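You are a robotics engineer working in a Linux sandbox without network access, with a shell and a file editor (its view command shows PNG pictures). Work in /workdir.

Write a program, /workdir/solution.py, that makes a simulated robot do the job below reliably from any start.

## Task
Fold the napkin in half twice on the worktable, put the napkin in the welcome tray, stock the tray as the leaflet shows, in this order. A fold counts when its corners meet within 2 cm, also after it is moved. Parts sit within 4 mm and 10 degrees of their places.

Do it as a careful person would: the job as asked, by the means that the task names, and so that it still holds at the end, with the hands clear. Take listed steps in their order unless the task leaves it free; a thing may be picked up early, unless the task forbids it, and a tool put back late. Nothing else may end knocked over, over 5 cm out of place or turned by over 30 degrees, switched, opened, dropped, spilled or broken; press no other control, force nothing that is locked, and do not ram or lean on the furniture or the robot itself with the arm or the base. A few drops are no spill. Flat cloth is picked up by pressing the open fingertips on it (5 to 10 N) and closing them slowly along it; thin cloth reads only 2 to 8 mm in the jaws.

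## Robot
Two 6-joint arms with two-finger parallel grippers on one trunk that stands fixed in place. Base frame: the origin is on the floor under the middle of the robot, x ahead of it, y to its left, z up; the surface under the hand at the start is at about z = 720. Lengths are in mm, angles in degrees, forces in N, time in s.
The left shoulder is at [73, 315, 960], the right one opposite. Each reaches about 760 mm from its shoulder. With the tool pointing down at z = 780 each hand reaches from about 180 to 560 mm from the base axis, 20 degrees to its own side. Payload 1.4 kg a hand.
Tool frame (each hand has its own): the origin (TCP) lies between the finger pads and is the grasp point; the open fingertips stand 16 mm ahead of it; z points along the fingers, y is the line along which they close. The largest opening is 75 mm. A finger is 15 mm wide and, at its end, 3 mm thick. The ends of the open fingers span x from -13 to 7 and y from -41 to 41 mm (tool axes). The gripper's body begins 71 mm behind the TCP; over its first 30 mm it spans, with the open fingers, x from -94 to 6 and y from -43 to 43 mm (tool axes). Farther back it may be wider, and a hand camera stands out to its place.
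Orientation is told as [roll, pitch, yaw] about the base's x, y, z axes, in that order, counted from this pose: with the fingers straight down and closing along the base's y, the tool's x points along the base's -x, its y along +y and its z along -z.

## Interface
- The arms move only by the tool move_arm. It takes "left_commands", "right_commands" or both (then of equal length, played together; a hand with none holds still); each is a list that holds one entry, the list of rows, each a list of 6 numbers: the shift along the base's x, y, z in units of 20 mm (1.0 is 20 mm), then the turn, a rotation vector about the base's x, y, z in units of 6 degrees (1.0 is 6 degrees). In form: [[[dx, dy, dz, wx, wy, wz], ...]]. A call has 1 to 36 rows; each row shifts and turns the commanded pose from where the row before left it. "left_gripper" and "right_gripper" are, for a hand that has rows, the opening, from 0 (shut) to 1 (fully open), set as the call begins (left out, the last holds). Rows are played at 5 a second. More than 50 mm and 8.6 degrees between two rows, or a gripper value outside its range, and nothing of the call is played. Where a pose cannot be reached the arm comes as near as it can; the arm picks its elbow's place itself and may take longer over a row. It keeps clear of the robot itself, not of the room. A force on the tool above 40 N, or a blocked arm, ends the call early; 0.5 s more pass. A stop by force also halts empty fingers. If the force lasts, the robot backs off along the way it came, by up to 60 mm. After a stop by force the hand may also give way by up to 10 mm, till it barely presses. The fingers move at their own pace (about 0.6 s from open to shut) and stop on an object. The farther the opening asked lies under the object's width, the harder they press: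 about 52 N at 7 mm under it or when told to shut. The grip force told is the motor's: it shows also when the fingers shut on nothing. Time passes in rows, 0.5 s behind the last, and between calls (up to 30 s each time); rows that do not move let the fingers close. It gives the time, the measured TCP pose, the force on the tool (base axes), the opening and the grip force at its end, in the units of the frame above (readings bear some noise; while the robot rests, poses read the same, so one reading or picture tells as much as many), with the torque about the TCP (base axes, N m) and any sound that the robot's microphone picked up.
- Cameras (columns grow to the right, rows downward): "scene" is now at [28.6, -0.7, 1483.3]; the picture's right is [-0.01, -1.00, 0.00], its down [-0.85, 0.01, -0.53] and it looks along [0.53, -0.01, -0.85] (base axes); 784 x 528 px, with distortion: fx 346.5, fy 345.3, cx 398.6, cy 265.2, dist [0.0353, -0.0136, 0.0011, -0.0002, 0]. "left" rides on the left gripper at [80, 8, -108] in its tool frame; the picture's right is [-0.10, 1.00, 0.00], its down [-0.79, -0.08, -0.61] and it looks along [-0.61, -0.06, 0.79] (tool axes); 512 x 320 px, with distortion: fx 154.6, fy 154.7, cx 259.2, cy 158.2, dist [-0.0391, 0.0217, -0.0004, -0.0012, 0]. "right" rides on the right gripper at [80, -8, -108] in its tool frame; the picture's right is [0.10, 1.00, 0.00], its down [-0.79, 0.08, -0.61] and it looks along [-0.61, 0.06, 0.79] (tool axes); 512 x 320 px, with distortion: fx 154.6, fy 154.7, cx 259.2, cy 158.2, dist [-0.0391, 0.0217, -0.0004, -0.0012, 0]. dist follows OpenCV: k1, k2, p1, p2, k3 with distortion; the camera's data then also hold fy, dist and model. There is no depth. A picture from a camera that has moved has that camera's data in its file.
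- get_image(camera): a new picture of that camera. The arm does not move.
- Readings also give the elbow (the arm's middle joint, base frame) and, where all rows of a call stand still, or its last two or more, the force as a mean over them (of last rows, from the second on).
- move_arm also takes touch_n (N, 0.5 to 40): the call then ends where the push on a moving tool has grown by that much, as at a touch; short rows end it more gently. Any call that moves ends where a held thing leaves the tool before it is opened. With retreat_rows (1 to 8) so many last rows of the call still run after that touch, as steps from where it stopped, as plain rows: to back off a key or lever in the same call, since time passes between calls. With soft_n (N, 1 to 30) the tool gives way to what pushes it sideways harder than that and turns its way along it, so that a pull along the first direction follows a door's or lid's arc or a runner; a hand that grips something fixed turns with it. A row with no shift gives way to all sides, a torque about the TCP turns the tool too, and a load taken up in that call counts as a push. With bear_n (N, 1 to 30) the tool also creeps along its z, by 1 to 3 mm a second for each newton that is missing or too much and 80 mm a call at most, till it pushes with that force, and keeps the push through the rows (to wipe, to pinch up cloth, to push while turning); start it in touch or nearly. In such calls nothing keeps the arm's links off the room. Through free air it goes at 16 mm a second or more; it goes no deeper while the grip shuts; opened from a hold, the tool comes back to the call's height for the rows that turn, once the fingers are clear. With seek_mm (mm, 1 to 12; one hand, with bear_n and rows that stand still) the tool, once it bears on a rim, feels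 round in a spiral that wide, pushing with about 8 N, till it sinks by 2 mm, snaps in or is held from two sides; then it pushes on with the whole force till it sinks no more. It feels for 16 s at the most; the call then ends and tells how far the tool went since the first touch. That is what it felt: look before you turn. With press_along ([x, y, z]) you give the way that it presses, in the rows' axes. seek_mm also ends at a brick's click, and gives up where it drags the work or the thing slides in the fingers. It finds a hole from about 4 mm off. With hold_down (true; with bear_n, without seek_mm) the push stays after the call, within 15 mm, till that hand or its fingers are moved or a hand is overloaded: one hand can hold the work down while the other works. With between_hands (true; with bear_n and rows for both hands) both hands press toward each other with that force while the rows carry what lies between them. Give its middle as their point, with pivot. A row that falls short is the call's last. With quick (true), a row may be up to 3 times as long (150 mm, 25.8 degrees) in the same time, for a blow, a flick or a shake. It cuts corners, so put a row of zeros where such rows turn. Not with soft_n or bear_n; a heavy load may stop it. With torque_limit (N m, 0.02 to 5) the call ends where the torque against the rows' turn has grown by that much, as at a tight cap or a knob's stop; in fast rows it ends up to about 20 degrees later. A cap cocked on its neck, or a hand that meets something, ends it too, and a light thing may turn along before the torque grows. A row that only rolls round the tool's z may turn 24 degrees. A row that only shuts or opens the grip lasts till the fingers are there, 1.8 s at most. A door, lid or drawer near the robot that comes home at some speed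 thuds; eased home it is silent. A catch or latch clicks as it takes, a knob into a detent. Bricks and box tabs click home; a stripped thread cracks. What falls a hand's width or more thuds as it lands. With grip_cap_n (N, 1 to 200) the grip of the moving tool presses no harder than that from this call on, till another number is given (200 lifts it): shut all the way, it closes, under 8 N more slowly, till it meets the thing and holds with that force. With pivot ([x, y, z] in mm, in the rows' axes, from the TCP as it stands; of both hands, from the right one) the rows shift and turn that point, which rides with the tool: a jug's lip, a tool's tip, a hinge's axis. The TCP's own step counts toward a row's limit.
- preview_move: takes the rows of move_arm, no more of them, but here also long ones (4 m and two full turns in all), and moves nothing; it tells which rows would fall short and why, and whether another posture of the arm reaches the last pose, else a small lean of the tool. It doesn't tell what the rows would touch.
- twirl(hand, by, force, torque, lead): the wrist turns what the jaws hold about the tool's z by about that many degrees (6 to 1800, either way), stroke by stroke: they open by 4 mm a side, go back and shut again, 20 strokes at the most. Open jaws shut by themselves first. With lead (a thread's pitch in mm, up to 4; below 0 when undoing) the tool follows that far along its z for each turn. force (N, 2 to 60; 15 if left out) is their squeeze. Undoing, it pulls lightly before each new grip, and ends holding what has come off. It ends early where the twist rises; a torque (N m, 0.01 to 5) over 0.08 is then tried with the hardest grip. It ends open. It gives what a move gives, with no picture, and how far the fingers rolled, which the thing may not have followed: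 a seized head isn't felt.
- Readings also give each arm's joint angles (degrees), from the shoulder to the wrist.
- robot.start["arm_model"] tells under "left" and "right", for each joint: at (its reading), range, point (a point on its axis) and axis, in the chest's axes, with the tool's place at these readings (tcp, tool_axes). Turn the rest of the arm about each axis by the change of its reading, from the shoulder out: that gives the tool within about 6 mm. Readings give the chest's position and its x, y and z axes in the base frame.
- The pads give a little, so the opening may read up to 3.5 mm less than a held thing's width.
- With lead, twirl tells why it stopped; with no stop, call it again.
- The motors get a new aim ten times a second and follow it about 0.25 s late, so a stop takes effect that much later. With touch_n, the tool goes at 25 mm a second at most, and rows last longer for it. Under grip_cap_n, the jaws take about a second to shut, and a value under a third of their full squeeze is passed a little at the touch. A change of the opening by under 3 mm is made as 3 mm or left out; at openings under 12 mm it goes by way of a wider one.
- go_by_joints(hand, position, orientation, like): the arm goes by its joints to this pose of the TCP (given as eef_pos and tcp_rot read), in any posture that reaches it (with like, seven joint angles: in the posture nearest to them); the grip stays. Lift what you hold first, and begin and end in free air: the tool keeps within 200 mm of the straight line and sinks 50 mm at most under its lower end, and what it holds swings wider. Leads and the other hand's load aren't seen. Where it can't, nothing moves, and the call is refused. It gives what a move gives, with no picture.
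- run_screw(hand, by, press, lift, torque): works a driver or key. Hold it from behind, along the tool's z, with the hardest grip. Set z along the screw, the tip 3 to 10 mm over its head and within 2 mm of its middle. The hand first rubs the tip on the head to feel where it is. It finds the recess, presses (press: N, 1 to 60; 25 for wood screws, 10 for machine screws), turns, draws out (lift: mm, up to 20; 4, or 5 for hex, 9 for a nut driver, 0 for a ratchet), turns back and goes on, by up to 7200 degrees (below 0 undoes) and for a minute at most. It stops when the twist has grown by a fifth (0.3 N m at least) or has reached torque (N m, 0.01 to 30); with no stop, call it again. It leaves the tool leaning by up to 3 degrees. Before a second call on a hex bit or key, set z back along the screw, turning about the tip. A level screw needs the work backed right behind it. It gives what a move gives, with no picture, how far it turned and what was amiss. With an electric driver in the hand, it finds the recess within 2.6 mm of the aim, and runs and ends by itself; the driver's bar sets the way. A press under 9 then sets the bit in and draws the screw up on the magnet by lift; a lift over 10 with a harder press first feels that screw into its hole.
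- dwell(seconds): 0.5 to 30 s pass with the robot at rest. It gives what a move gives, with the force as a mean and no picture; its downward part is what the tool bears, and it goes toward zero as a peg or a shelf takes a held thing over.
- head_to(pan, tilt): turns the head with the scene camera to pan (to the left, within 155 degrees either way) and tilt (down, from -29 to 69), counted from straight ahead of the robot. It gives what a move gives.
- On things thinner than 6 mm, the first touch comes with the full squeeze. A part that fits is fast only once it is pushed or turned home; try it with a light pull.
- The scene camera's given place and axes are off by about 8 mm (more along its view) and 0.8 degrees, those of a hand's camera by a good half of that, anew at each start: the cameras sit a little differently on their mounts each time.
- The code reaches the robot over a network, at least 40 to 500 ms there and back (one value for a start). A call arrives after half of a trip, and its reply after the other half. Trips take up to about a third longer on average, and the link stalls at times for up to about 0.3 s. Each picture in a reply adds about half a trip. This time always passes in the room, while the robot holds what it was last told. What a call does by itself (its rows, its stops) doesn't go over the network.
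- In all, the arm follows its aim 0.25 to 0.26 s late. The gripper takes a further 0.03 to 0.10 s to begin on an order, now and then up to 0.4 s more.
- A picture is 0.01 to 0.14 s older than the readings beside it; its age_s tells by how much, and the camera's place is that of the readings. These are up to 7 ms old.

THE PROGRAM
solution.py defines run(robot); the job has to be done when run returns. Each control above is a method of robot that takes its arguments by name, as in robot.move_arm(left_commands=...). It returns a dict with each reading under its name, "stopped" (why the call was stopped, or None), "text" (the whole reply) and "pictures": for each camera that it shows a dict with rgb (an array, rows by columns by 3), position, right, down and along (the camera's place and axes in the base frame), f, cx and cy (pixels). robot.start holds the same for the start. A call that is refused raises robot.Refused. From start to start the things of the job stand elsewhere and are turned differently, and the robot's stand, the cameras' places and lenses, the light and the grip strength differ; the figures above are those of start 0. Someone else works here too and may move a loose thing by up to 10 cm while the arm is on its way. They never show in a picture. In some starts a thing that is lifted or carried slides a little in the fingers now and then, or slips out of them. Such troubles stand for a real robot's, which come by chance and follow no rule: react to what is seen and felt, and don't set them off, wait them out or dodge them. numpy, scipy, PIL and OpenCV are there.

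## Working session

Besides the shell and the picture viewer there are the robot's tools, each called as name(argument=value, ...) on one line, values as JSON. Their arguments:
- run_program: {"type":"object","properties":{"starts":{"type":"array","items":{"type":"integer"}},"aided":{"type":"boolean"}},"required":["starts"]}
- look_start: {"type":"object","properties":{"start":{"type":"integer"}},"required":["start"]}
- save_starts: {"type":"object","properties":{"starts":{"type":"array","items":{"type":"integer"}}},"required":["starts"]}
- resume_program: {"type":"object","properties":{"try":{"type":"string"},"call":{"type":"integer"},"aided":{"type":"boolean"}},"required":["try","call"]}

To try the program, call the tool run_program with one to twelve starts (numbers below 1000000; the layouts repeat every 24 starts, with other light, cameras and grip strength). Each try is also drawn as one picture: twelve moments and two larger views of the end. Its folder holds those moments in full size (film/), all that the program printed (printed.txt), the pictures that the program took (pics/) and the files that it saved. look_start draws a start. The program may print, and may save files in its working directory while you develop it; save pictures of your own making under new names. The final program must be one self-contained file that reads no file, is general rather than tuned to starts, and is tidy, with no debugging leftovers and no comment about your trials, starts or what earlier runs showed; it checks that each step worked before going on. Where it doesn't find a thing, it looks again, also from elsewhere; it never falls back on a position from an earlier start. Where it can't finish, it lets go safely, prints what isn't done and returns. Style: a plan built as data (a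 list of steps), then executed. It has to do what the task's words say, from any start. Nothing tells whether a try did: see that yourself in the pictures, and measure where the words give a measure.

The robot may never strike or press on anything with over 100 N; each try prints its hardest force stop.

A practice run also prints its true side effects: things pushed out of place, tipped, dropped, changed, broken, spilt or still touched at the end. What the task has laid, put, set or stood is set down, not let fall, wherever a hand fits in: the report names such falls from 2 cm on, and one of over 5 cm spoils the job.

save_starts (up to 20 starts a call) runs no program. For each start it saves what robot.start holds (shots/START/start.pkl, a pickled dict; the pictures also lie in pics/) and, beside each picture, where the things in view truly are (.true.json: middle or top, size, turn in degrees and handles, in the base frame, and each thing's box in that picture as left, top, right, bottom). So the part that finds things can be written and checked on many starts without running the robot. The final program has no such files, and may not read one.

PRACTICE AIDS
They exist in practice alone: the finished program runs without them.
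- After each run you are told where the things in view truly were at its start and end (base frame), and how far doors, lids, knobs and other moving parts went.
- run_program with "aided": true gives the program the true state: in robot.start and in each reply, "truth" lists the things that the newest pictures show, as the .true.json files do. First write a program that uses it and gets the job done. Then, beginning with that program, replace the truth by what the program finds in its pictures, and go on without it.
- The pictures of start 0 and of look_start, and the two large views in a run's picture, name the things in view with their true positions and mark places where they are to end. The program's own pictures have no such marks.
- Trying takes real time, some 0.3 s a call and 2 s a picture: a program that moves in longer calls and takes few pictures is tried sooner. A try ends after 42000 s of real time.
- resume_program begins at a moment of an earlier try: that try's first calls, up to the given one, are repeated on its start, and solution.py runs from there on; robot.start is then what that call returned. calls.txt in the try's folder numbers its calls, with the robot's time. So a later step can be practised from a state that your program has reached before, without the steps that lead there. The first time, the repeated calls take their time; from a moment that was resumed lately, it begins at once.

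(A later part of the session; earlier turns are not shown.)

```bash
cd /workdir/dev; ls ../runs/114_start1027 ../runs/095_start991 | head -30 | tr '\n' ' '; sed -n '/^def made/,/^def \|^if /p' mp.py | head -24; sed -n '/^class Votes/,/    def [a-z]*(self, c/p' src/f_things.py src/e_models.py | head -30
```

```text
../runs/095_start991: before0.pkl before1.pkl before2.pkl before3.pkl before4.pkl before5.pkl before6.pkl before7.pkl calls.txt film film.png log.txt pics pics.part.aa pics.part.ab pics.part.ac pics.pkl printed.txt solution.py  ../runs/114_start1027: calls.txt film film.png fold_again_157.pkl fold_again_182.pkl fold_again_854.pkl log.txt pics def made(n,cls=Job):
    hs.log=lambda *a:None; m=Mock(n); h=H[n]
    class W(cls):
        def look(s,arm): pass
        def glance(s,arm): pass
        def sight(s,arm,part): pass
        def overview(s): return h['view']
        def rack_in(s,arm,view,rack,part,shifts=0): return rack
        def in_pocket(s,*a): return None,True
        def off_border(s,*a): return 0.
        def see_hold(s,*a): pass
        def draw_tray(s,goal,spin=0.):
            m.held=RIM; so=m.solids; m.solids=lambda:[]; c=s.tray.centre
            try: cls.draw_tray(s,goal,spin)
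            except Trouble as e: s.note.append('!'+str(e)); raise
            finally: m.solids=so
            s.note.append(f'shift{(s.tray.centre-c)[:2]} r{max(norm(flat(Tray.seat(s.tray.rack,k)[0])-s.right.chain.base) for k in range(8)):.0f}')
        def make(s,part,planner):
            def pl():
                t=time.time(); mv=planner(); s.note.append(f'{part.kind.name[:5]}{"~"*int(part.lying)}:'+(f'{mv.arm.name[0]}{hs.ypl(mv.pick.pose[1])[1]:.0f}>{"P" if mv.goal.pocket is not None else "S" if mv.goal.pose[1][2,2]>.7 else "L"} c{mv.cost:.0f}' if mv else 'NONE')+(f' {time.time()-t:.0f}s' if time.time()-t>2 else ''))
                if mv: m.held=mv.hold.width; m.cur=part
                return mv
            return cls.make(s,part,pl)
    w=W(m); w.note=[]; w.wanted=[k for k,_ in STEPS]; w.head=h['view']; w.table=TableMap(h['mid']); w.table.add(w.head,w.table.known); w.find_large_things(w.head); w.table.known&=~w.covered(w.head.p)
class Votes:
    """How much each pixel of a view speaks for a colour rather than for the wood, or for what lies within `around` pixels."""

    def __init__(self, view, table, around=0, ignored=None, felt=False):
        points = table.points[::4, ::4][table.known[::4, ::4]]
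        uv = view.project(points)
        wood = sample(tints(view.rgb), uv[view.shows(uv) & ((points - view.p) @ view.R[:, 2] > 20)])
        wood = np.median(wood[wood[:, 1] > 0.2], axis=0)
        self.view, self.tints, self.maps = view, tints(view.rgb) - wood, {}
        self.ground = 0.03 + 0.5 * self.density(*np.split(np.array(COLOURS['wood']), 2))
        if around:
            nearby = tints(cv2.medianBlur(view.rgb, 2 * int(around) + 1)) - wood
            self.ground += 0.5 * self.density(nearby - [0, 0, 0.1], np.array([0.04, 0.05, 0.22]))
        self.ground += 0.5 * felt * self.density(*np.split(np.array(COLOURS['felt']), 2))
        self.counts = np.ones(self.ground.shape, np.float32) if ignored is None else 1 - ignored.astype(np.float32)

    def density(self, mean, spread):
        gaps = (self.tints - mean) / spread
        gaps[..., 0] *= np.where((gaps[..., 0] < 0) & (self.view.rgb[..., 0] > 245), 0.4, 1)
        return (1 + (gaps ** 2).sum(-1) / 5) ** -4 / (15 * spread.prod())

    def __getitem__(self, colour):
        if colour.startswith('not '):
            return -self[colour[4:]]
        if colour not in self.maps:
            ratio = self.density(*np.split(np.array(COLOURS[colour]), 2)) / self.ground
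            self.maps[colour] = np.pad((self.counts * np.tanh(np.log(ratio) / 3))[1:-1, 1:-1].astype(np.float32), 1)
        return self.maps[colour]
```

```bash
cd /workdir/dev; wc -l src/*.py; cat /workdir/solution.py | head; cat build.py; cat t222.py | head -60
```

```text
   238 src/a_geometry.py
   163 src/b_table.py
   373 src/c_arms.py
    61 src/d_room.py
   292 src/e_models.py
   308 src/f_things.py
   173 src/g_cloth.py
   209 src/k_hands.py
   561 src/l_parts.py
   796 src/m_napkin.py
    85 src/z_job.py
  3259 total
import sys; sys.path.insert(0,'/workdir/dev')
from p_lab19 import run
import glob,sys
src='\n\n'.join(open(f).read() for f in sorted(glob.glob('/workdir/dev/src/*.py')))
open('/workdir/dev/sol.py','w').write(src)
if 'final' in sys.argv: open('/workdir/solution.py','w').write(src)
"""heart sightings again with the present code"""
from vw import *
import hl,os
from multiprocessing import Pool
def one(r):
    out=[]; d='/workdir/runs/'+r
    P=load(r); F=sorted(glob.glob(d+'/spread_*.pkl')); 
    if not F: return out
    w=hl.restored(Job,None,F[0]); last=None
    for p in P:
        t=tr(p,'wooden heart'); H=[x for x in p.get('parts',[]) if x.kind is HEART]
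        if not t or not H: continue
        def err(x): return f"{norm(x.middle-t['centre']-hl.OFF):.0f}/{np.degrees(np.arccos(clamp(x.pose[1][2,2]))):.0f} s{x.score:.0f}"
        if p.get('what')=='sight':
            w.loose=[]; w.seated={}; a=w.left if p['tag']=='left' else w.right; a.opening=75
            e=replace(H[0],pose=(at_height(H[0].middle,720),np.eye(3))) if t['tilt']>45 else H[0]
            s=w.sighting(p['view'],a.own_pixels(),e); out.append(f"S{t['tilt']}:{err(s)} f{s.fit:.2f}")
        elif p['tag']=='scene' and t['centre']!=last:
            last=t['centre']; v=p['view']; votes=Votes(v,w.table,22,None,grow(silhouette(v,w.board.solids()),1)) if 0 else Votes(v,w.table,22)
            s=max(sightings(votes,HEART,H[0].middle,w.floor,18,6),key=lambda x:x.score); out.append(f"H{t['tilt']}:{err(s)}")
    return r[9:]+' '+' | '.join(out[:12])
if __name__=='__main__':
    with Pool(2) as Q:
        for x in Q.imap(one,[os.path.basename(d) for d in sorted(glob.glob('/workdir/runs/114_*')+glob.glob('/workdir/runs/131_*'))]): print(x)
```

```bash
cd /workdir/dev; cat hl.py | head -150; cat p_lab19.py | head -80
```

```text
"""logging for the real flow: truth is used for the logs alone"""
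from hs import *
import hs
KN={'schnapps flask':FLASK,'cranberry jam jar':CRANBERRY,'apricot jam jar':APRICOT,'little honey jar':HONEY,'pewter cup':CUP,'souvenir cow bell':BELL,'wooden heart':HEART}
OFF=np.zeros(3)
def tpart(kind,near):
    T=[t for t in STATE['truth'] or [] if KN.get(t['name']) is kind and 'centre' in t]
    return min(T,key=lambda t:norm(t['centre']+OFF-near)) if T else None
def perr(p):
    t=tpart(p.kind,p.middle)
    if not t: return '?'
    return f"{p.middle-t['centre']-OFF} tilt {np.degrees(np.arccos(clamp(p.pose[1][2,2]))):.0f}/{t['tilt']}"
def toff(kind,pocket,near):
    t=tpart(kind,near); y=truth('welcome tray')
    if not(t and y): return '?'
    T=Tray(np.array(y['centre'],float),y['yaw']); s=Tray.seat(T.rack,pocket)[0]
    return f"{np.array(t['centre'])-s-kind.height/2*Z} tilt {t['tilt']}"+(f" yaw {wrap(t['yaw']-y['yaw'],180):.0f}" if kind.slab else '')
def part_hooks(w,other=None):
    def hook(tag,*a):
        if tag=='sight':
            p,s,v=a; log('SIGHT',p.kind.name,'err',perr(s),'moved',s.middle-p.middle,f'score {s.score:.0f} fit {s.fit:.2f}'); STATE['pics'][-1].update(parts=[s],what='sight')
        elif tag=='atpick':
            arm,pick,mv=a; STATE['mv']=mv; log('PICK',arm.name,mv.hold.kind.name,'ypl',ypl(pick.pose[1]),'w',mv.hold.width,'pad',mv.hold.pad[2],'open',pick.opening,f'cost {mv.cost:.1f}','err',arm.pose[0]-pick.pose[0],'goal',mv.goal.pocket,mv.goal.pose[0])
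        elif tag=='inhand':
            h,foot,fit,v,pose,hand=a; p=replace(h,foot=foot).part_at(pose)
            log('  inhand',f'fit {fit:.2f}','shift',foot[0]-h.foot[0],'turn',np.degrees(turn_of(foot[1]@h.foot[1].T)),'err',perr(p))
            if STATE['pics'][-1]['view'] is not v: keep(v,'glance',pose=pose)
            STATE['pics'][-1].update(parts=[p],what='inhand',hold=h,hand=hand,tool=pose)
        elif tag=='level': log('  level',a[0])
        elif tag=='rack':
            r,fit,v,b=a; log('  rack',f'fit {fit:.2f}',r[0]-w.tray.rack[0],np.degrees(turn_of(r[1]@w.tray.axes.T))); STATE['pics'][-1]['view'] is v and STATE['pics'][-1].update(rack=r,seated=dict(w.seated))
        elif tag=='off': mv=STATE['mv']; log('  OFF',a[0],'true',toff(mv.hold.kind,mv.goal.pocket,a[1].pose[0]))
        elif tag in('down','over','rim') and len(a)>1:
            f=unit(flat(-a[1][1]@a[0].camera.p)); d=a[0].pose[0]-a[1][0]; log('  '+tag.upper(),np.array([d@f,d@np.cross(Z,f),d[2]]),'F',a[0].force)
        elif tag=='set': log('  SET',a[0].hold.part_at(a[0].pose).pose[0]-a[1][0],'F',a[0].force)
        elif tag=='kept': log('  KEPT',round(angle_between(a[0].foot[1],a[1].foot[1])),a[1].foot[0]-a[0].foot[0])
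        elif tag=='inpocket':
            s,seat,v,pocket=a; keep(v,'glance',what='seated',parts=[s],seat=seat,pocket=pocket,hand=w.right.own_pixels(),seated=dict(w.seated)); R=seat[1].T@s.pose[1]
            log('INPOCKET',s.kind.name,sits_in(s,seat),s.pose[0]-seat[0],f'tilt {np.degrees(np.arccos(clamp(R[2,2]))):.0f} yaw {wrap(bearing(R[:,0]),180):.0f} fit {s.fit:.2f} score {s.score:.0f} true',toff(s.kind,pocket,s.middle))
        elif tag=='seated': log('SEATED',a[0].name); dump()
        elif tag=='final': p,k=a; log('FINAL',p.kind.name,f'{p.fit:.2f} {p.score:.0f}',toff(p.kind,k,p.middle))
        elif tag=='trouble': log('TROUBLE',a[0],[l.split('in ')[-1] for l in traceback.format_exc().split('\n') if 'File' in l][-4:]); dump()
        elif other: other(tag,*a)
    sol.HOOK=hook
_obs=Worker.observe
def obs(s):
    t0=time.process_time(); _obs(s); T=[t for t in STATE['truth'] or [] if t['name']=='worktable']
    if T: OFF[:2]=(s.table.low+s.table.high)/2-T[0]['top'][:2]
    y=truth('welcome tray'); STATE['pics'][-1].update(parts=list(map(replace,s.loose)),cloth=s.cloth,tray=s.tray)
    bad=[f'{p.kind.name[:5]} {p.score:.0f} {perr(p)}' for p in s.loose if p.score<SURE or not tpart(p.kind,p.middle) or norm(p.middle-tpart(p.kind,p.middle)['centre']-OFF)>8] if y else [f'{p.kind.name[:5]} {p.score:.0f} {p.middle}' for p in s.loose if p.score<SURE]
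    log(f'OBSERVE cpu {time.process_time()-t0:.1f}',*([ 'tray',(s.tray.centre-y['centre']-OFF)[:2],round(wrap(s.tray.yaw-y['yaw']),1),y['centre'][:2],y['yaw']] if y else []),*bad)
Worker.observe=obs
hs.nap=lambda *a:None
def store(w,name):
    r=w.body.robot; w.body.robot=w.body.last=None; pickle.dump((w.__dict__,OFF),open(name+'.pkl','wb')); w.body.robot=r; log('SAVED',name,'after call',STATE['n'])
def restored(cls,robot,path):
    w=cls.__new__(cls); w.__dict__,OFF[:]=pickle.load(open(path,'rb')); w.body.robot=robot; return w
Kind.__reduce__=lambda k:(kind_named,(k.name,))
def kind_named(n): return [k for k in KN.values() if k.name==n][0]

def nap_state():
    t=truth('napkin')
    if not t or 'own_corners' not in t: return '?'
    oc=OC(); xy=max(norm((a-b)[:2]) for a in oc for b in oc)
    return f"gaps {gaps()} xy {xy:.0f} z {(oc[:,2]-720).round().astype(int).tolist()}"
def nap_hooks(w):
    def hook(tag,*a):
        if tag=='plan':
            STATE['P']=a[0]; [p for p in STATE['pics'] if p['tag']=='scene'][-1].update(pinches=list(a[0].values())); log('PLAN',w.layers,[(x.name[0],p.point.round(),round(p.yaw),p.lean) for x,p in a[0].items()])
        elif tag=='note': log('NOTE',a[0])
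        elif tag=='stripes': STATE['stripes']=a
        elif tag=='miss':
            when,arm,pinch,miss=a; amp,patch,v=STATE['stripes']; keep(v,'stripes',what=when,patch=patch,miss=miss,pose=arm.pose,pinch=pinch,opening=arm.opening); d=nib_of(arm.pose)-pinch.point
            log(f'  MISS {when} {arm.name} op {pinch.opening} {miss:.1f} amp {amp:.2f} believed {d@heading(pinch.yaw+90):.1f} along {d@heading(pinch.yaw):.1f} z {d[2]:.1f} roll {np.degrees(arm.pose[1][2,1]):.1f}')
        elif tag in('shut','lifted') and any(p.exact for p in STATE.get('P',{}).values()): log('  ',tag,*[f'{x.name[0]} open {x.opening}' for x in STATE['P']])
        elif tag=='did':
            STATE['pics'][-1].update(what=a[0].work.__name__,ok=a[1]); log('DID',a[0].work.__name__,a[1],nap_state()); dump()
    return hook
_see=ClothWork.see_cloth
def see_cloth(s):
    c=_see(s); STATE['pics'][-1].update(grips=list(s.grips),layers=s.layers,seen=True)
    try: m=s.measures(*[NapkinWork.from_tip]*(s.layers==4)); log('CLOTH',f'area {c.area/NAPKIN**2:.2f} sides',m[0].round(),'blunt',m[1].round(),nap_state())
    except Exception as e: log('CLOTH',e)
    return c
ClothWork.see_cloth=see_cloth
import sys; sys.path.insert(0,'/workdir/dev')
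from hl import *
import hs
LIMIT=float(os.environ.get('LABLIMIT',2900))
class Late(BaseException): pass
_s=ClothWork.see_cloth
def see(s):
    if time.time()-STATE['t0']>STATE.get('limit',LIMIT): raise Late
    return _s(s)
ClothWork.see_cloth=see
def peek(w,tag):
    corner=w.from_tip(w.cloth)[2]
    for arm in sorted(w.arms,key=lambda a:-a.side*corner[1]):
        try:
            yaw=bearing(corner-arm.chain.base)
            w.travel({arm:w.leaned(arm,at_height(corner+32*heading(yaw),765),tool(yaw))},{arm:75})
            keep(w.glance(arm),'peek',where=tag,hand=arm.own_pixels(),corner=corner,cloth=w.cloth,grips=list(w.grips),o=STATE['o'],tray=w.tray,arm=arm.name); return
        except Trouble as t: log('RES nopeek',t)
@guarded
def run(robot):
    w=Job(robot); part_hooks(w,nap_hooks(w))
    def did(f):
        store(w,f"{f.__name__}_{STATE['n']}"); f(); w.see_cloth(); STATE['pics'][-1].update(what=f.__name__,o=STATE['o'])
    try:
        for st in PLAN[:2]: st.work(w,*st.arguments)
        while True:
            try:
                STATE['limit']=LIMIT-300; store(w,f"spread_{STATE['n']}")
                w.spread(); C=OC(); m=C.mean(0); STATE['o']=[int(((C-m)@[x,y,0]).argmax()) for x,y in((-1,-1),(1,-1),(1,1),(-1,1))]; STATE['pics'][-1].update(what='spread')
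                log('RES spread',STATE['n']); STATE['limit']=LIMIT+100
                did(w.fold_once); log('RES strip',w.is_strip(),sorted(gaps())[:2]); dump()
                if not w.is_strip(): continue
                did(w.swivel); log('RES swivel',w.is_strip(),sorted(gaps())[:2])
                if not w.is_strip(): continue
                did(w.fold_again); g=max(gaps()); log('RES packet',w.is_packet(),g,*[m.round() for m in w.measures(NapkinWork.from_tip)])
                if g<60: peek(w,'table')
                dump()
                if g<=23:
                    w.see_cloth(); did(w.put_in_tray); log('RES tray',w.lies_in_tray(),max(gaps()),*[m.round() for m in w.measures(NapkinWork.from_tip)]); peek(w,'tray'); dump()
            except Trouble as t: log('RES trouble',t)
    except Late: log('LATE',STATE['n'])
```

```bash
cd /workdir/dev; cat src/m_napkin.py | head -420
```

```text
# ---------------------------------------------------------------- handling the napkin

HALF = NAPKIN / 2
DRAG_HEIGHT = 14.0
TRAIL = 140.0
SWIVEL_PRESS = 10.0
TRAY_SHIFT = 36.0
PATIENCE_S = 16500.0


@dataclass
class Pinch:
    """Where the fingertips meet the cloth, and the hand's yaw, opening and lean there.

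    An `exact` pinch lies on a border between two stripes, by which the hand's picture guides it.
    With `cant` the hand is rolled by so many degrees as it presses, so that the nearer finger bears more.
    `anchor` points to a finger that is to stay in place as they shut. `slide` is a way that they are to go while they press.
    """
    point: np.ndarray
    yaw: float
    opening: float = 50.0
    lean: float = 0.0
    cost: float = 0.0
    press: float = 8.0
    squeeze: float = 60.0
    exact: bool = False
    cant: float = 0.0
    anchor: np.ndarray = None
    slide: np.ndarray = None

    @property
    def pose(self):
        return by_nib(self.point, tool(self.yaw, self.lean))


@dataclass
class Lay:
    """A planned lift of the napkin through the stops of `rise`, and its way down through the points of `slope`.

    A stop gives, for each hand, the point of its nib and its orientation. `across` points from the right hand to the left.
    If the napkin comes down folded in half, `closed` points to its closed edge.
    """
    pinches: dict
    rise: list
    across: np.ndarray
    widest: float
    slope: list
    rolls: tuple = (0,) * 12
    closed: np.ndarray = None

    @property
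    def top(self):
        return np.mean([point for point, _ in self.rise[-1].values()], axis=0)

    def stop(self, middle, span, roll=0.0):
        return {arm: (middle + arm.side * span / 2 * self.across, turn(np.radians(roll) * Y) @ R) for arm, (_, R) in self.rise[-1].items()}

    def descent(self, span):
        return [self.stop(point, span, roll) for point, roll in zip(self.slope, self.rolls)]


class ClothWork(Worker):
    """Pinching, hanging and laying cloth."""

    grips = failures = ()

    def see_cloth(self):
        self.observe()
        self.lane = self.find_lane()
        self.kept_free = [patch_of_table(self.lane, X, 2 * NAPKIN, NAPKIN + 120)]
        return first([self.cloth], 'the napkin is not seen')

    def taken(self):
        """Points along the outlines of all that stands on the table."""
        return np.vstack([footprint(solid) for solid in self.things(self.tray) + [self.tray.hull]])

    def from_lane(self, part):
        return min(patch_of_table(self.lane - 10 * X, X, NAPKIN + 70, NAPKIN).distance(footprint(solid)).min() for solid in part.solids())

    def find_lane(self):
        """The middle of the place between the tray and the board on which the open napkin is worked."""
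        outlines = [footprint(solid) for solid in (self.tray.hull, *self.board.solids())]

        def merit(middle):
            tray, board = (patch_of_table(middle, X, NAPKIN + 40, NAPKIN).distance(outline).min() for outline in outlines)
            return min(tray - 8, board + 4, 40) - abs(middle[1]) / 8

        return max((np.array([max(self.table.low[0] + 168, 420), y, TABLE_Z]) for y in range(-220, 221, 4)), key=merit)

    def pinch_options(self, arm, wish, spread, leans):
        """Pinches like the wished one that an arm can make with both fingertips on the table, each with the arm's shape."""
        options, out = [], bearing(wish.point - arm.chain.base)
        for change, flip in itertools.product(range(-spread, spread + 1, 10), (0, 180)):
            yaw, last = out + wrap(wish.yaw + change + flip - out), None
            for lean in sorted(leans, key=abs) if abs(yaw - out) < (90 if spread > 20 else 130) else []:
                if spread > 20 and last is not None and lean < last + 15:
                    continue
                cost = (change / (5 + spread / 4)) ** 2 + (lean / 35) ** 2 + (lean / 36) ** 6 + (abs(yaw - out) / 100) ** 4
                pinch = replace(wish, yaw=yaw, lean=lean, cost=cost)
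                if self.can_press(arm, pinch) and self.can_rise(arm, pinch.pose):
                    last = lean
                    options.append((pinch, arm.shape(arm.joints(pinch.pose), wish.opening)))
        return options

    def can_press(self, arm, pinch):
        if pinch.slide is not None and not self.can_press(arm, replace(pinch, point=pinch.point + pinch.slide, slide=None)):
            return False
        q = arm.joints(pinch.pose, margin=9)
        if q is None or arm.joints(shifted(pinch.pose, -8 * Z), margin=7) is None:
            return False
        shape = arm.shape(q, pinch.opening)
        return clearance(shape, self.solids(self.board)) > 7 and clearance(shape, self.board.solids()) > 2

    def can_rise(self, arm, pose):
        try:
            return all(self.leaned(arm, nib_of(pose) + by * Z, pose[1], 7.0) for by in (70, 170))
        except Trouble:
            return False

    def choose_pinches(self, wishes, spread, leans=range(-25, 41, 5)):
        """The best pinches like the wished ones that the hands can make together."""
        if sum(arm.side * wish.point[1] for arm, wish in wishes.items()) < -40 and len(wishes) > 1:
            return None
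        options = [self.pinch_options(arm, wish, spread, leans) for arm, wish in wishes.items()]
        best, least = None, np.inf
        for choice in sorted(itertools.product(*options), key=lambda c: sum(pinch.cost for pinch, _ in c)):
            pinches, shapes = zip(*choice)
            cost = sum(pinch.cost for pinch in pinches)
            if cost > least:
                break
            gap = gap_between(*shapes) if len(shapes) > 1 else np.inf
            cost += 0.2 * max(ARM_GAP + 12 - gap, 0)
            if gap > ARM_GAP and cost < least:
                best, least = dict(zip(wishes, pinches)), cost
        return best

    def holding(self, stop, margins=(11.0,)):
        """Poses for a stop, leaned as reach and room need it."""
        for margin, gap, least in itertools.product(margins, (ARM_GAP + 10, ARM_GAP), (-30, 10, 20, 30, 40)):
            try:
                poses = {arm: self.leaned(arm, point, R, margin, least, margin, 4.0) for arm, (point, R) in stop.items()}
            except Trouble:
                continue
            if self.gap(poses, 5) > gap - 11 + margin:
                return poses
        raise Trouble('the hands cannot hold the napkin there')

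    def clear_between(self, start, end):
        """Whether the arms have room on the straight way between two sets of poses."""
        for t in (0.5, 0.25, 0.75):
            poses = {arm: blend(start[arm], end[arm], t) for arm in start}
            joints = {arm: arm.joints(pose, margin=5) for arm, pose in poses.items()}
            if any(q is None or self.room(arm, q, 4.0) < 5 for arm, q in joints.items()) or self.gap(poses, 5) < ARM_GAP - 6:
                return False
        return True

    def carry(self, stops, **options):
        poses = [self.holding(stop, (11.0, 7.0, 3.0)) for stop in stops]
        self.body.move({arm: [p[arm] for p in poses] for arm in stops[0]}, **options)

    def approach(self, pinches):
        """Brings open fingertips to just above the cloth. Returns the poses in which they will touch it."""
        self.travel({arm: self.raised(arm, pinch.pose, 70) for arm, pinch in pinches.items()},
                    {arm: pinch.opening for arm, pinch in pinches.items()})
        for arm in pinches:
            self.look(arm)
        poses = {arm: self.leaned(arm, pinch.point, pinch.pose[1], 6.0) for arm, pinch in pinches.items()}
        self.hover(poses)
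        return poses

    def hover(self, poses, move=True):
        over = {arm: shifted(pose, 12 * Z) for arm, pose in poses.items()}
        if move:
            self.body.move({arm: [pose] for arm, pose in over.items()}, pace=18)
        self.body.settle(over, within=1.2, rounds=3, degrees=1.0)

    def off_border(self, arm, pinch):
        """How far beyond the border of an exact pinch the middle of the fingertips is, along their closing line."""
        across, tips = heading(pinch.yaw + 90), arm.pose[0] + arm.pose[1] @ TIP_APEXES.mean(0)
        phase = stripe_phase(self.glance(arm), arm.own_pixels(), at_height(tips, min(tips[2], TABLE_Z + 2)), across)
        return wrap(phase - math.copysign(CHECK / 4, self.cloth.phase(pinch.point, across)), CHECK)

    def press(self, pinches):
        """Presses open fingertips on the cloth, anew where they miss an exact pinch. Returns their poses."""
        poses = self.approach(pinches)

        def correct(arm, hovered, miss):
            across = heading(pinches[arm].yaw + 90)
            poses[arm] = shifted(poses[arm], ((hovered - poses[arm][0]) @ across - miss) * across)

        for arm in [arm for arm, pinch in pinches.items() if pinch.exact]:
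            miss = self.off_border(arm, pinches[arm])
            HOOK('miss', 'hover', arm, pinches[arm], miss)
            correct(arm, arm.pose[0], miss)
            self.hover({arm: poses[arm]}, abs(miss) > 4)
        arms = list(pinches)
        for allowed in (1.8, 2.2, 2.8, np.inf):
            hovered = {arm: arm.pose[0] for arm in arms}
            down = {arm: [(poses[arm][0] - 2 * Z, turn(-np.radians(pinches[arm].cant) * Y) @ poses[arm][1])] for arm in arms}
            self.body.move(down, pace=8, rest=3, pressing=True,
                           push={arm: -pinches[arm].press * (Z + 0.6 * flat(poses[arm][1][:, 2])) for arm in arms})
            misses = {arm: self.off_border(arm, pinches[arm]) for arm in arms if pinches[arm].exact}
            for arm, miss in misses.items():
                HOOK('miss', 'press', arm, pinches[arm], miss)
            arms = [arm for arm, miss in misses.items() if abs(miss) > allowed]
            if not arms:
                break
            for arm in arms:
                correct(arm, hovered[arm], misses[arm])
            self.body.move({arm: [shifted(arm.pose, 12 * Z)] for arm in arms}, pace=8)
            self.hover({arm: poses[arm] for arm in arms})
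        return poses

    def shut_on_anchor(self, arm, pinch):
        """Shuts the fingers in steps, which the hand follows, so that the anchored finger draws nothing along."""
        start, opening = arm.pose, arm.opening
        for share in (1 / 3, 2 / 3, 1):
            self.body.play({arm: arm.along_line(shifted(start, share * opening / 2 * pinch.anchor))}, pace=10, rest=2, pressing=True,
                           grips={arm: (1 - share) * opening}, grip_cap_n=pinch.squeeze)
            HOOK('note', ('anchor', arm.opening, round((arm.pose[0] - start[0]) @ pinch.anchor - (opening - arm.opening) / 2, 1)))

    def pinch(self, pinches, lift=25.0):
        """Presses open fingertips on the cloth, shuts them and lifts. A light press takes the upper layer, a firm one all."""
        poses, like = self.press(pinches), next(iter(pinches.values()))
        HOOK('pressed', poses)
        if like.anchor is not None:
            self.shut_on_anchor(*pinches, like)
        for _ in range(2):
            if not self.body.grip({arm: 0 for arm in poses}, rows=int(4 + max(arm.opening for arm in poses) / 6), grip_cap_n=like.squeeze)['stopped']:
                break
        HOOK('shut')
        self.body.move({arm: [self.raised(arm, pose, lift)] for arm, pose in poses.items()}, pace=15)
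        HOOK('lifted')
        self.check_held(poses)

    @staticmethod
    def holds_cloth(arm):
        return 0.3 < arm.opening < 24 and arm.squeeze > 1

    def check_held(self, arms):
        if not all(map(self.holds_cloth, arms)):
            raise Trouble('the napkin is not in the fingers')

    def let_go(self, arms, opening=30):
        if arms:
            self.grips = [nib_of(arm.pose) for arm in arms]
            self.body.grip({arm: max(opening, arm.opening) for arm in arms}, rows=3)
            self.lift_off(arms)

    def lift_off(self, arms):
        self.body.move({arm: [self.raised(arm, arm.pose, 35), self.raised(arm, shifted(arm.pose, 25 * arm.side * Y), 70)]
                        for arm in arms}, pace=20, rest=0)

    def stretch(self, lay):
        """Moves the hands apart till the cloth between them is taut. Returns how far apart they are."""
        def span():
            return (nib_of(self.left.pose) - nib_of(self.right.pose)) @ lay.across

        while span() < lay.widest - 6:
            before, step = span(), min(lay.widest / 8, lay.widest - span())
            self.carry([lay.stop(lay.top, before + step)], pace=10, pressing=True)
            self.check_held(self.arms)
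            if span() < before + 0.5 * step:
                break
        return span()

    def plan_lay(self, pinches, slope, across, widest=0.0, follow=None, rolls=(0,) * 12):
        """How to lift the napkin and draw it down a slope, with the hands abreast along `across`.

        The hands turn by the share `follow` of the cloth's turn; without it they turn as suits their reach.
        """
        middle = np.mean([pinch.point for pinch in pinches.values()], axis=0)
        top = at_height((middle + slope[0]) / 2, slope[0][2])
        line = sum(arm.side * (pinch.point - middle) for arm, pinch in pinches.items())
        spin = wrap(bearing(across) - bearing(line)) if widest else 0.0
        span = widest and np.clip(0.95 * norm(line), min(160, widest - 8), widest - 8)
        for share in (follow,) if follow else (1.0, 0.6, 0.2):
            rise = [{} for _ in range(4)]
            for arm, pinch in pinches.items():
                yaw, lean = pinch.yaw + share * spin, pinch.lean
                if not follow:
                    yaw, lean = -arm.side * share * np.clip(-arm.side * (pinch.yaw + spin), -35, 110), 0
                for stop, t, up in zip(rise, (0.1, 0.4, 0.7, 1), (0.45, 0.75, 0.9, 1)):
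                    aside = arm.side * (norm(line) + t * (span - norm(line))) / 2 * heading(bearing(line) + t * spin)
                    stop[arm] = (middle + (top - middle) * [t, t, up] + aside,
                                 tool(pinch.yaw + t * (yaw - pinch.yaw), pinch.lean + t * (lean - pinch.lean)))
            lay = Lay(pinches, rise, heading(bearing(line) + spin), widest, slope, rolls)
            if self.can_lay(lay, span):
                return lay
        return None

    def can_hold(self, stops, margin=11.0):
        try:
            return all(self.holding(stop, (margin,)) for stop in stops)
        except Trouble:
            return False

    def can_lay(self, lay, span):
        stops = [stop for apart in {span, lay.widest} for stop in lay.descent(apart)[::-1] + [lay.stop(lay.top, apart)]]
        return self.can_hold(stops + lay.rise) and all(self.clear_between(a, b) for a, b in itertools.pairwise(map(self.holding, lay.descent(span))))

    def lay(self, lay):
        """Takes hold of the napkin, hangs it and lays it down again."""
        HOOK('plan', lay.pinches)
        arms = list(lay.pinches)
        try:
            self.pinch(lay.pinches)
            self.carry(lay.rise, pace=28)
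            self.check_held(arms)
            span = self.stretch(lay) - lay.widest / 80 if lay.widest else 0
            self.carry(lay.descent(span)[:1], pace=22, rest=3, loaded=True)
            self.check_held(arms)
            HOOK('hang')
            self.carry(lay.descent(span)[1:], pace=18, loaded=True)
            HOOK('laid', lay, span)
            self.failures = ()
        except Trouble:
            self.failures += (lay.pinches,)
            self.sink([arm for arm in arms if self.holds_cloth(arm)])
            raise
        finally:
            self.let_go([arm for arm in arms if arm.opening < 20 or nib_of(arm.pose)[2] < TABLE_Z + 40])

    def sink(self, arms):
        """Takes hands that still hold cloth down to the middle of the lane, if they can get there."""
        with contextlib.suppress(Trouble):
            if arms and max(nib_of(arm.pose)[2] for arm in arms) > TABLE_Z + 45:
                middle = np.mean([nib_of(arm.pose) for arm in arms], axis=0)
                self.carry([{arm: (at_height(self.lane + nib_of(arm.pose) - middle, z), arm.pose[1]) for arm in arms}
                            for z in (middle[2], TABLE_Z + 20)], pace=25, loaded=True)


class NapkinWork(ClothWork, PartWork):
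    """Spreading and folding the napkin."""

    layers = 1
    home = None
    removals = 0
    chance = np.random.default_rng(0)

    @property
    def haste(self):
        """The share of the time for the napkin that has been spent."""
        return (time.time() - self.begun) / PATIENCE_S

    @property
    def leeway(self):
        """How much more the napkin's shape may be off as the time for beginning anew runs out."""
        return np.interp(self.haste, [0.3, 0.8, 1.0], [0, 2, 6])

    def long_slope(self, end, way, length, inside=-45):
        """A slope that starts as far back as there is room, at least so far `inside` the table's near edge."""
        room = end[0] - max(self.table.low[0] + inside, 185) if way[0] > 0 else self.table.low[0] + 345 - end[0]
        start = end - way * min(room / abs(way[0]), 1.4 * length)
        return [start + (length + 60) * Z, start + (length + 15) * Z, (start + end) / 2 + (length / 2 + 10) * Z, end + 5 * Z]

    def was_held(self, bend):
        return any(norm(flat(bend.point - grip)) < 80 for grip in self.grips)

    def drawn_out(self, wishes, side, spread=80):
        """Lays that draw the napkin out in its lane behind both hands: away from the robot (side 1) or toward it (-1)."""
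        pinches = self.is_new(wishes) and self.choose_pinches(wishes, spread)
        ends = [self.lane + [side * (HALF - 8) + x, y, 0] for x, y in ((0, 0), (-12, 0), (0, 12), (0, -12), (-12, 20), (-12, -20), (25, 0))]
        for end in ends if pinches and side > 0 and self.dips()[0] > 0 else ():
            yield self.plan_lay(pinches, self.over_edge(end, NAPKIN - 14, 130), Y, NAPKIN - 8)
        for end in ends if pinches else ():
            yield self.plan_lay(pinches, self.long_slope(end, side * X, NAPKIN - 14), Y, NAPKIN - 8)

    def hem_pinches(self, bends, side):
        """Pairs of pinches at the ends of a hem with what they lose in merit: the one that is hard to reach may move along the hem."""
        wishes = {arm: Pinch(*bend.hold) for arm, bend in zip(self.arms, bends)}
        yield 0, wishes
        far = max(self.arms, key=lambda arm: norm(wishes[arm].point - arm.chain.base))
        start, end = (bend.point for bend in (bends if far is self.left else bends[::-1]))
        inward = side * np.cross(Z, unit(bends[0].point - bends[1].point))
        for by in (60, 100):
            if norm(end - start) - by > 160:
                yield 20 + 0.8 * by, wishes | {far: Pinch(start + by * unit(end - start) + 16 * inward, bearing(inward), 44)}

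    def two_hand_spreads(self, cloth, stale):
        """Lays that take the napkin by the ends of a hem and draw it out with that hem in front.

        Where a fold stays in a napkin that is nearly open, it is taken by the worse of its sides and turned,
        so that this side is next drawn over the table's edge.
        """
        choices, share = [], cloth.area / NAPKIN ** 2
        turning = share > 0.74 and (stale % 3 == 2 or stale % 3 == 1 and max(cloth.sides()[1::2]) < NAPKIN - 20)
        weight = np.interp(share, [0.5, 0.8], [0.2, 1.2]) + 2 * turning
        for merit, start, end in cloth.hems()[:8] if share > 0.3 else cloth.far_sides():
            if min(start.hold[0][0], end.hold[0][0]) > self.table.low[0] + 15:
                held = self.was_held(start) + self.was_held(end)
                merit += (share < 0.75) * self.chance.normal(0, 15 * min(stale, 4)) - (0, 15 * min(stale, 4) * (not turning), 250)[held]
                merit -= 110 * turning * (cloth.squareness(start) + cloth.squareness(end))
                for side, bends in ((1, (end, start)), (-1, (start, end))):
                    spin = abs(wrap(90 * side - bearing(end.point - start.point)))
                    for loss, wishes in self.hem_pinches(bends, side) if spin < 130 else ():
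                        choices.append((merit - loss - weight * abs(spin - 90 * turning) + 10 * side, side, wishes))
        for _, side, wishes in sorted(choices, key=lambda choice: -choice[0])[:30]:
            yield from self.drawn_out(wishes, side)

    def is_new(self, wishes):
        """Whether these pinches differ from those that have failed since the napkin last moved."""
        return not any(failed.keys() == wishes.keys() and all(norm(failed[arm].point - wish.point) < 12 for arm, wish in wishes.items())
                       for failed in self.failures)

    def drawn_aslant(self, arm, wish):
        """Lays that draw the napkin out behind one hand."""
        pinches = self.is_new({arm: wish}) and self.choose_pinches({arm: wish}, 80)
        for angle, far in ((40, 160), (25, 140), (0, 120)) if pinches else ():
            way = heading(angle * arm.side)
            yield self.plan_lay(pinches, self.long_slope(self.lane + far * way, way, 1.2 * NAPKIN, 70), Y)

    def one_hand_spreads(self, cloth):
        """Lays that take the napkin by a sharp tip."""
        bends = [bend for bend in cloth.bends() if bend.hold[0][0] > self.table.low[0] + 15]
        for bend in sorted(bends, key=lambda bend: bend.angle - 60 * cloth.squareness(bend) + 150 * self.was_held(bend))[:4]:
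            for arm in sorted(self.arms, key=lambda arm: -arm.side * bend.point[1]):
                yield from self.drawn_aslant(arm, Pinch(*bend.hold))

    def spreads(self, stale):
```

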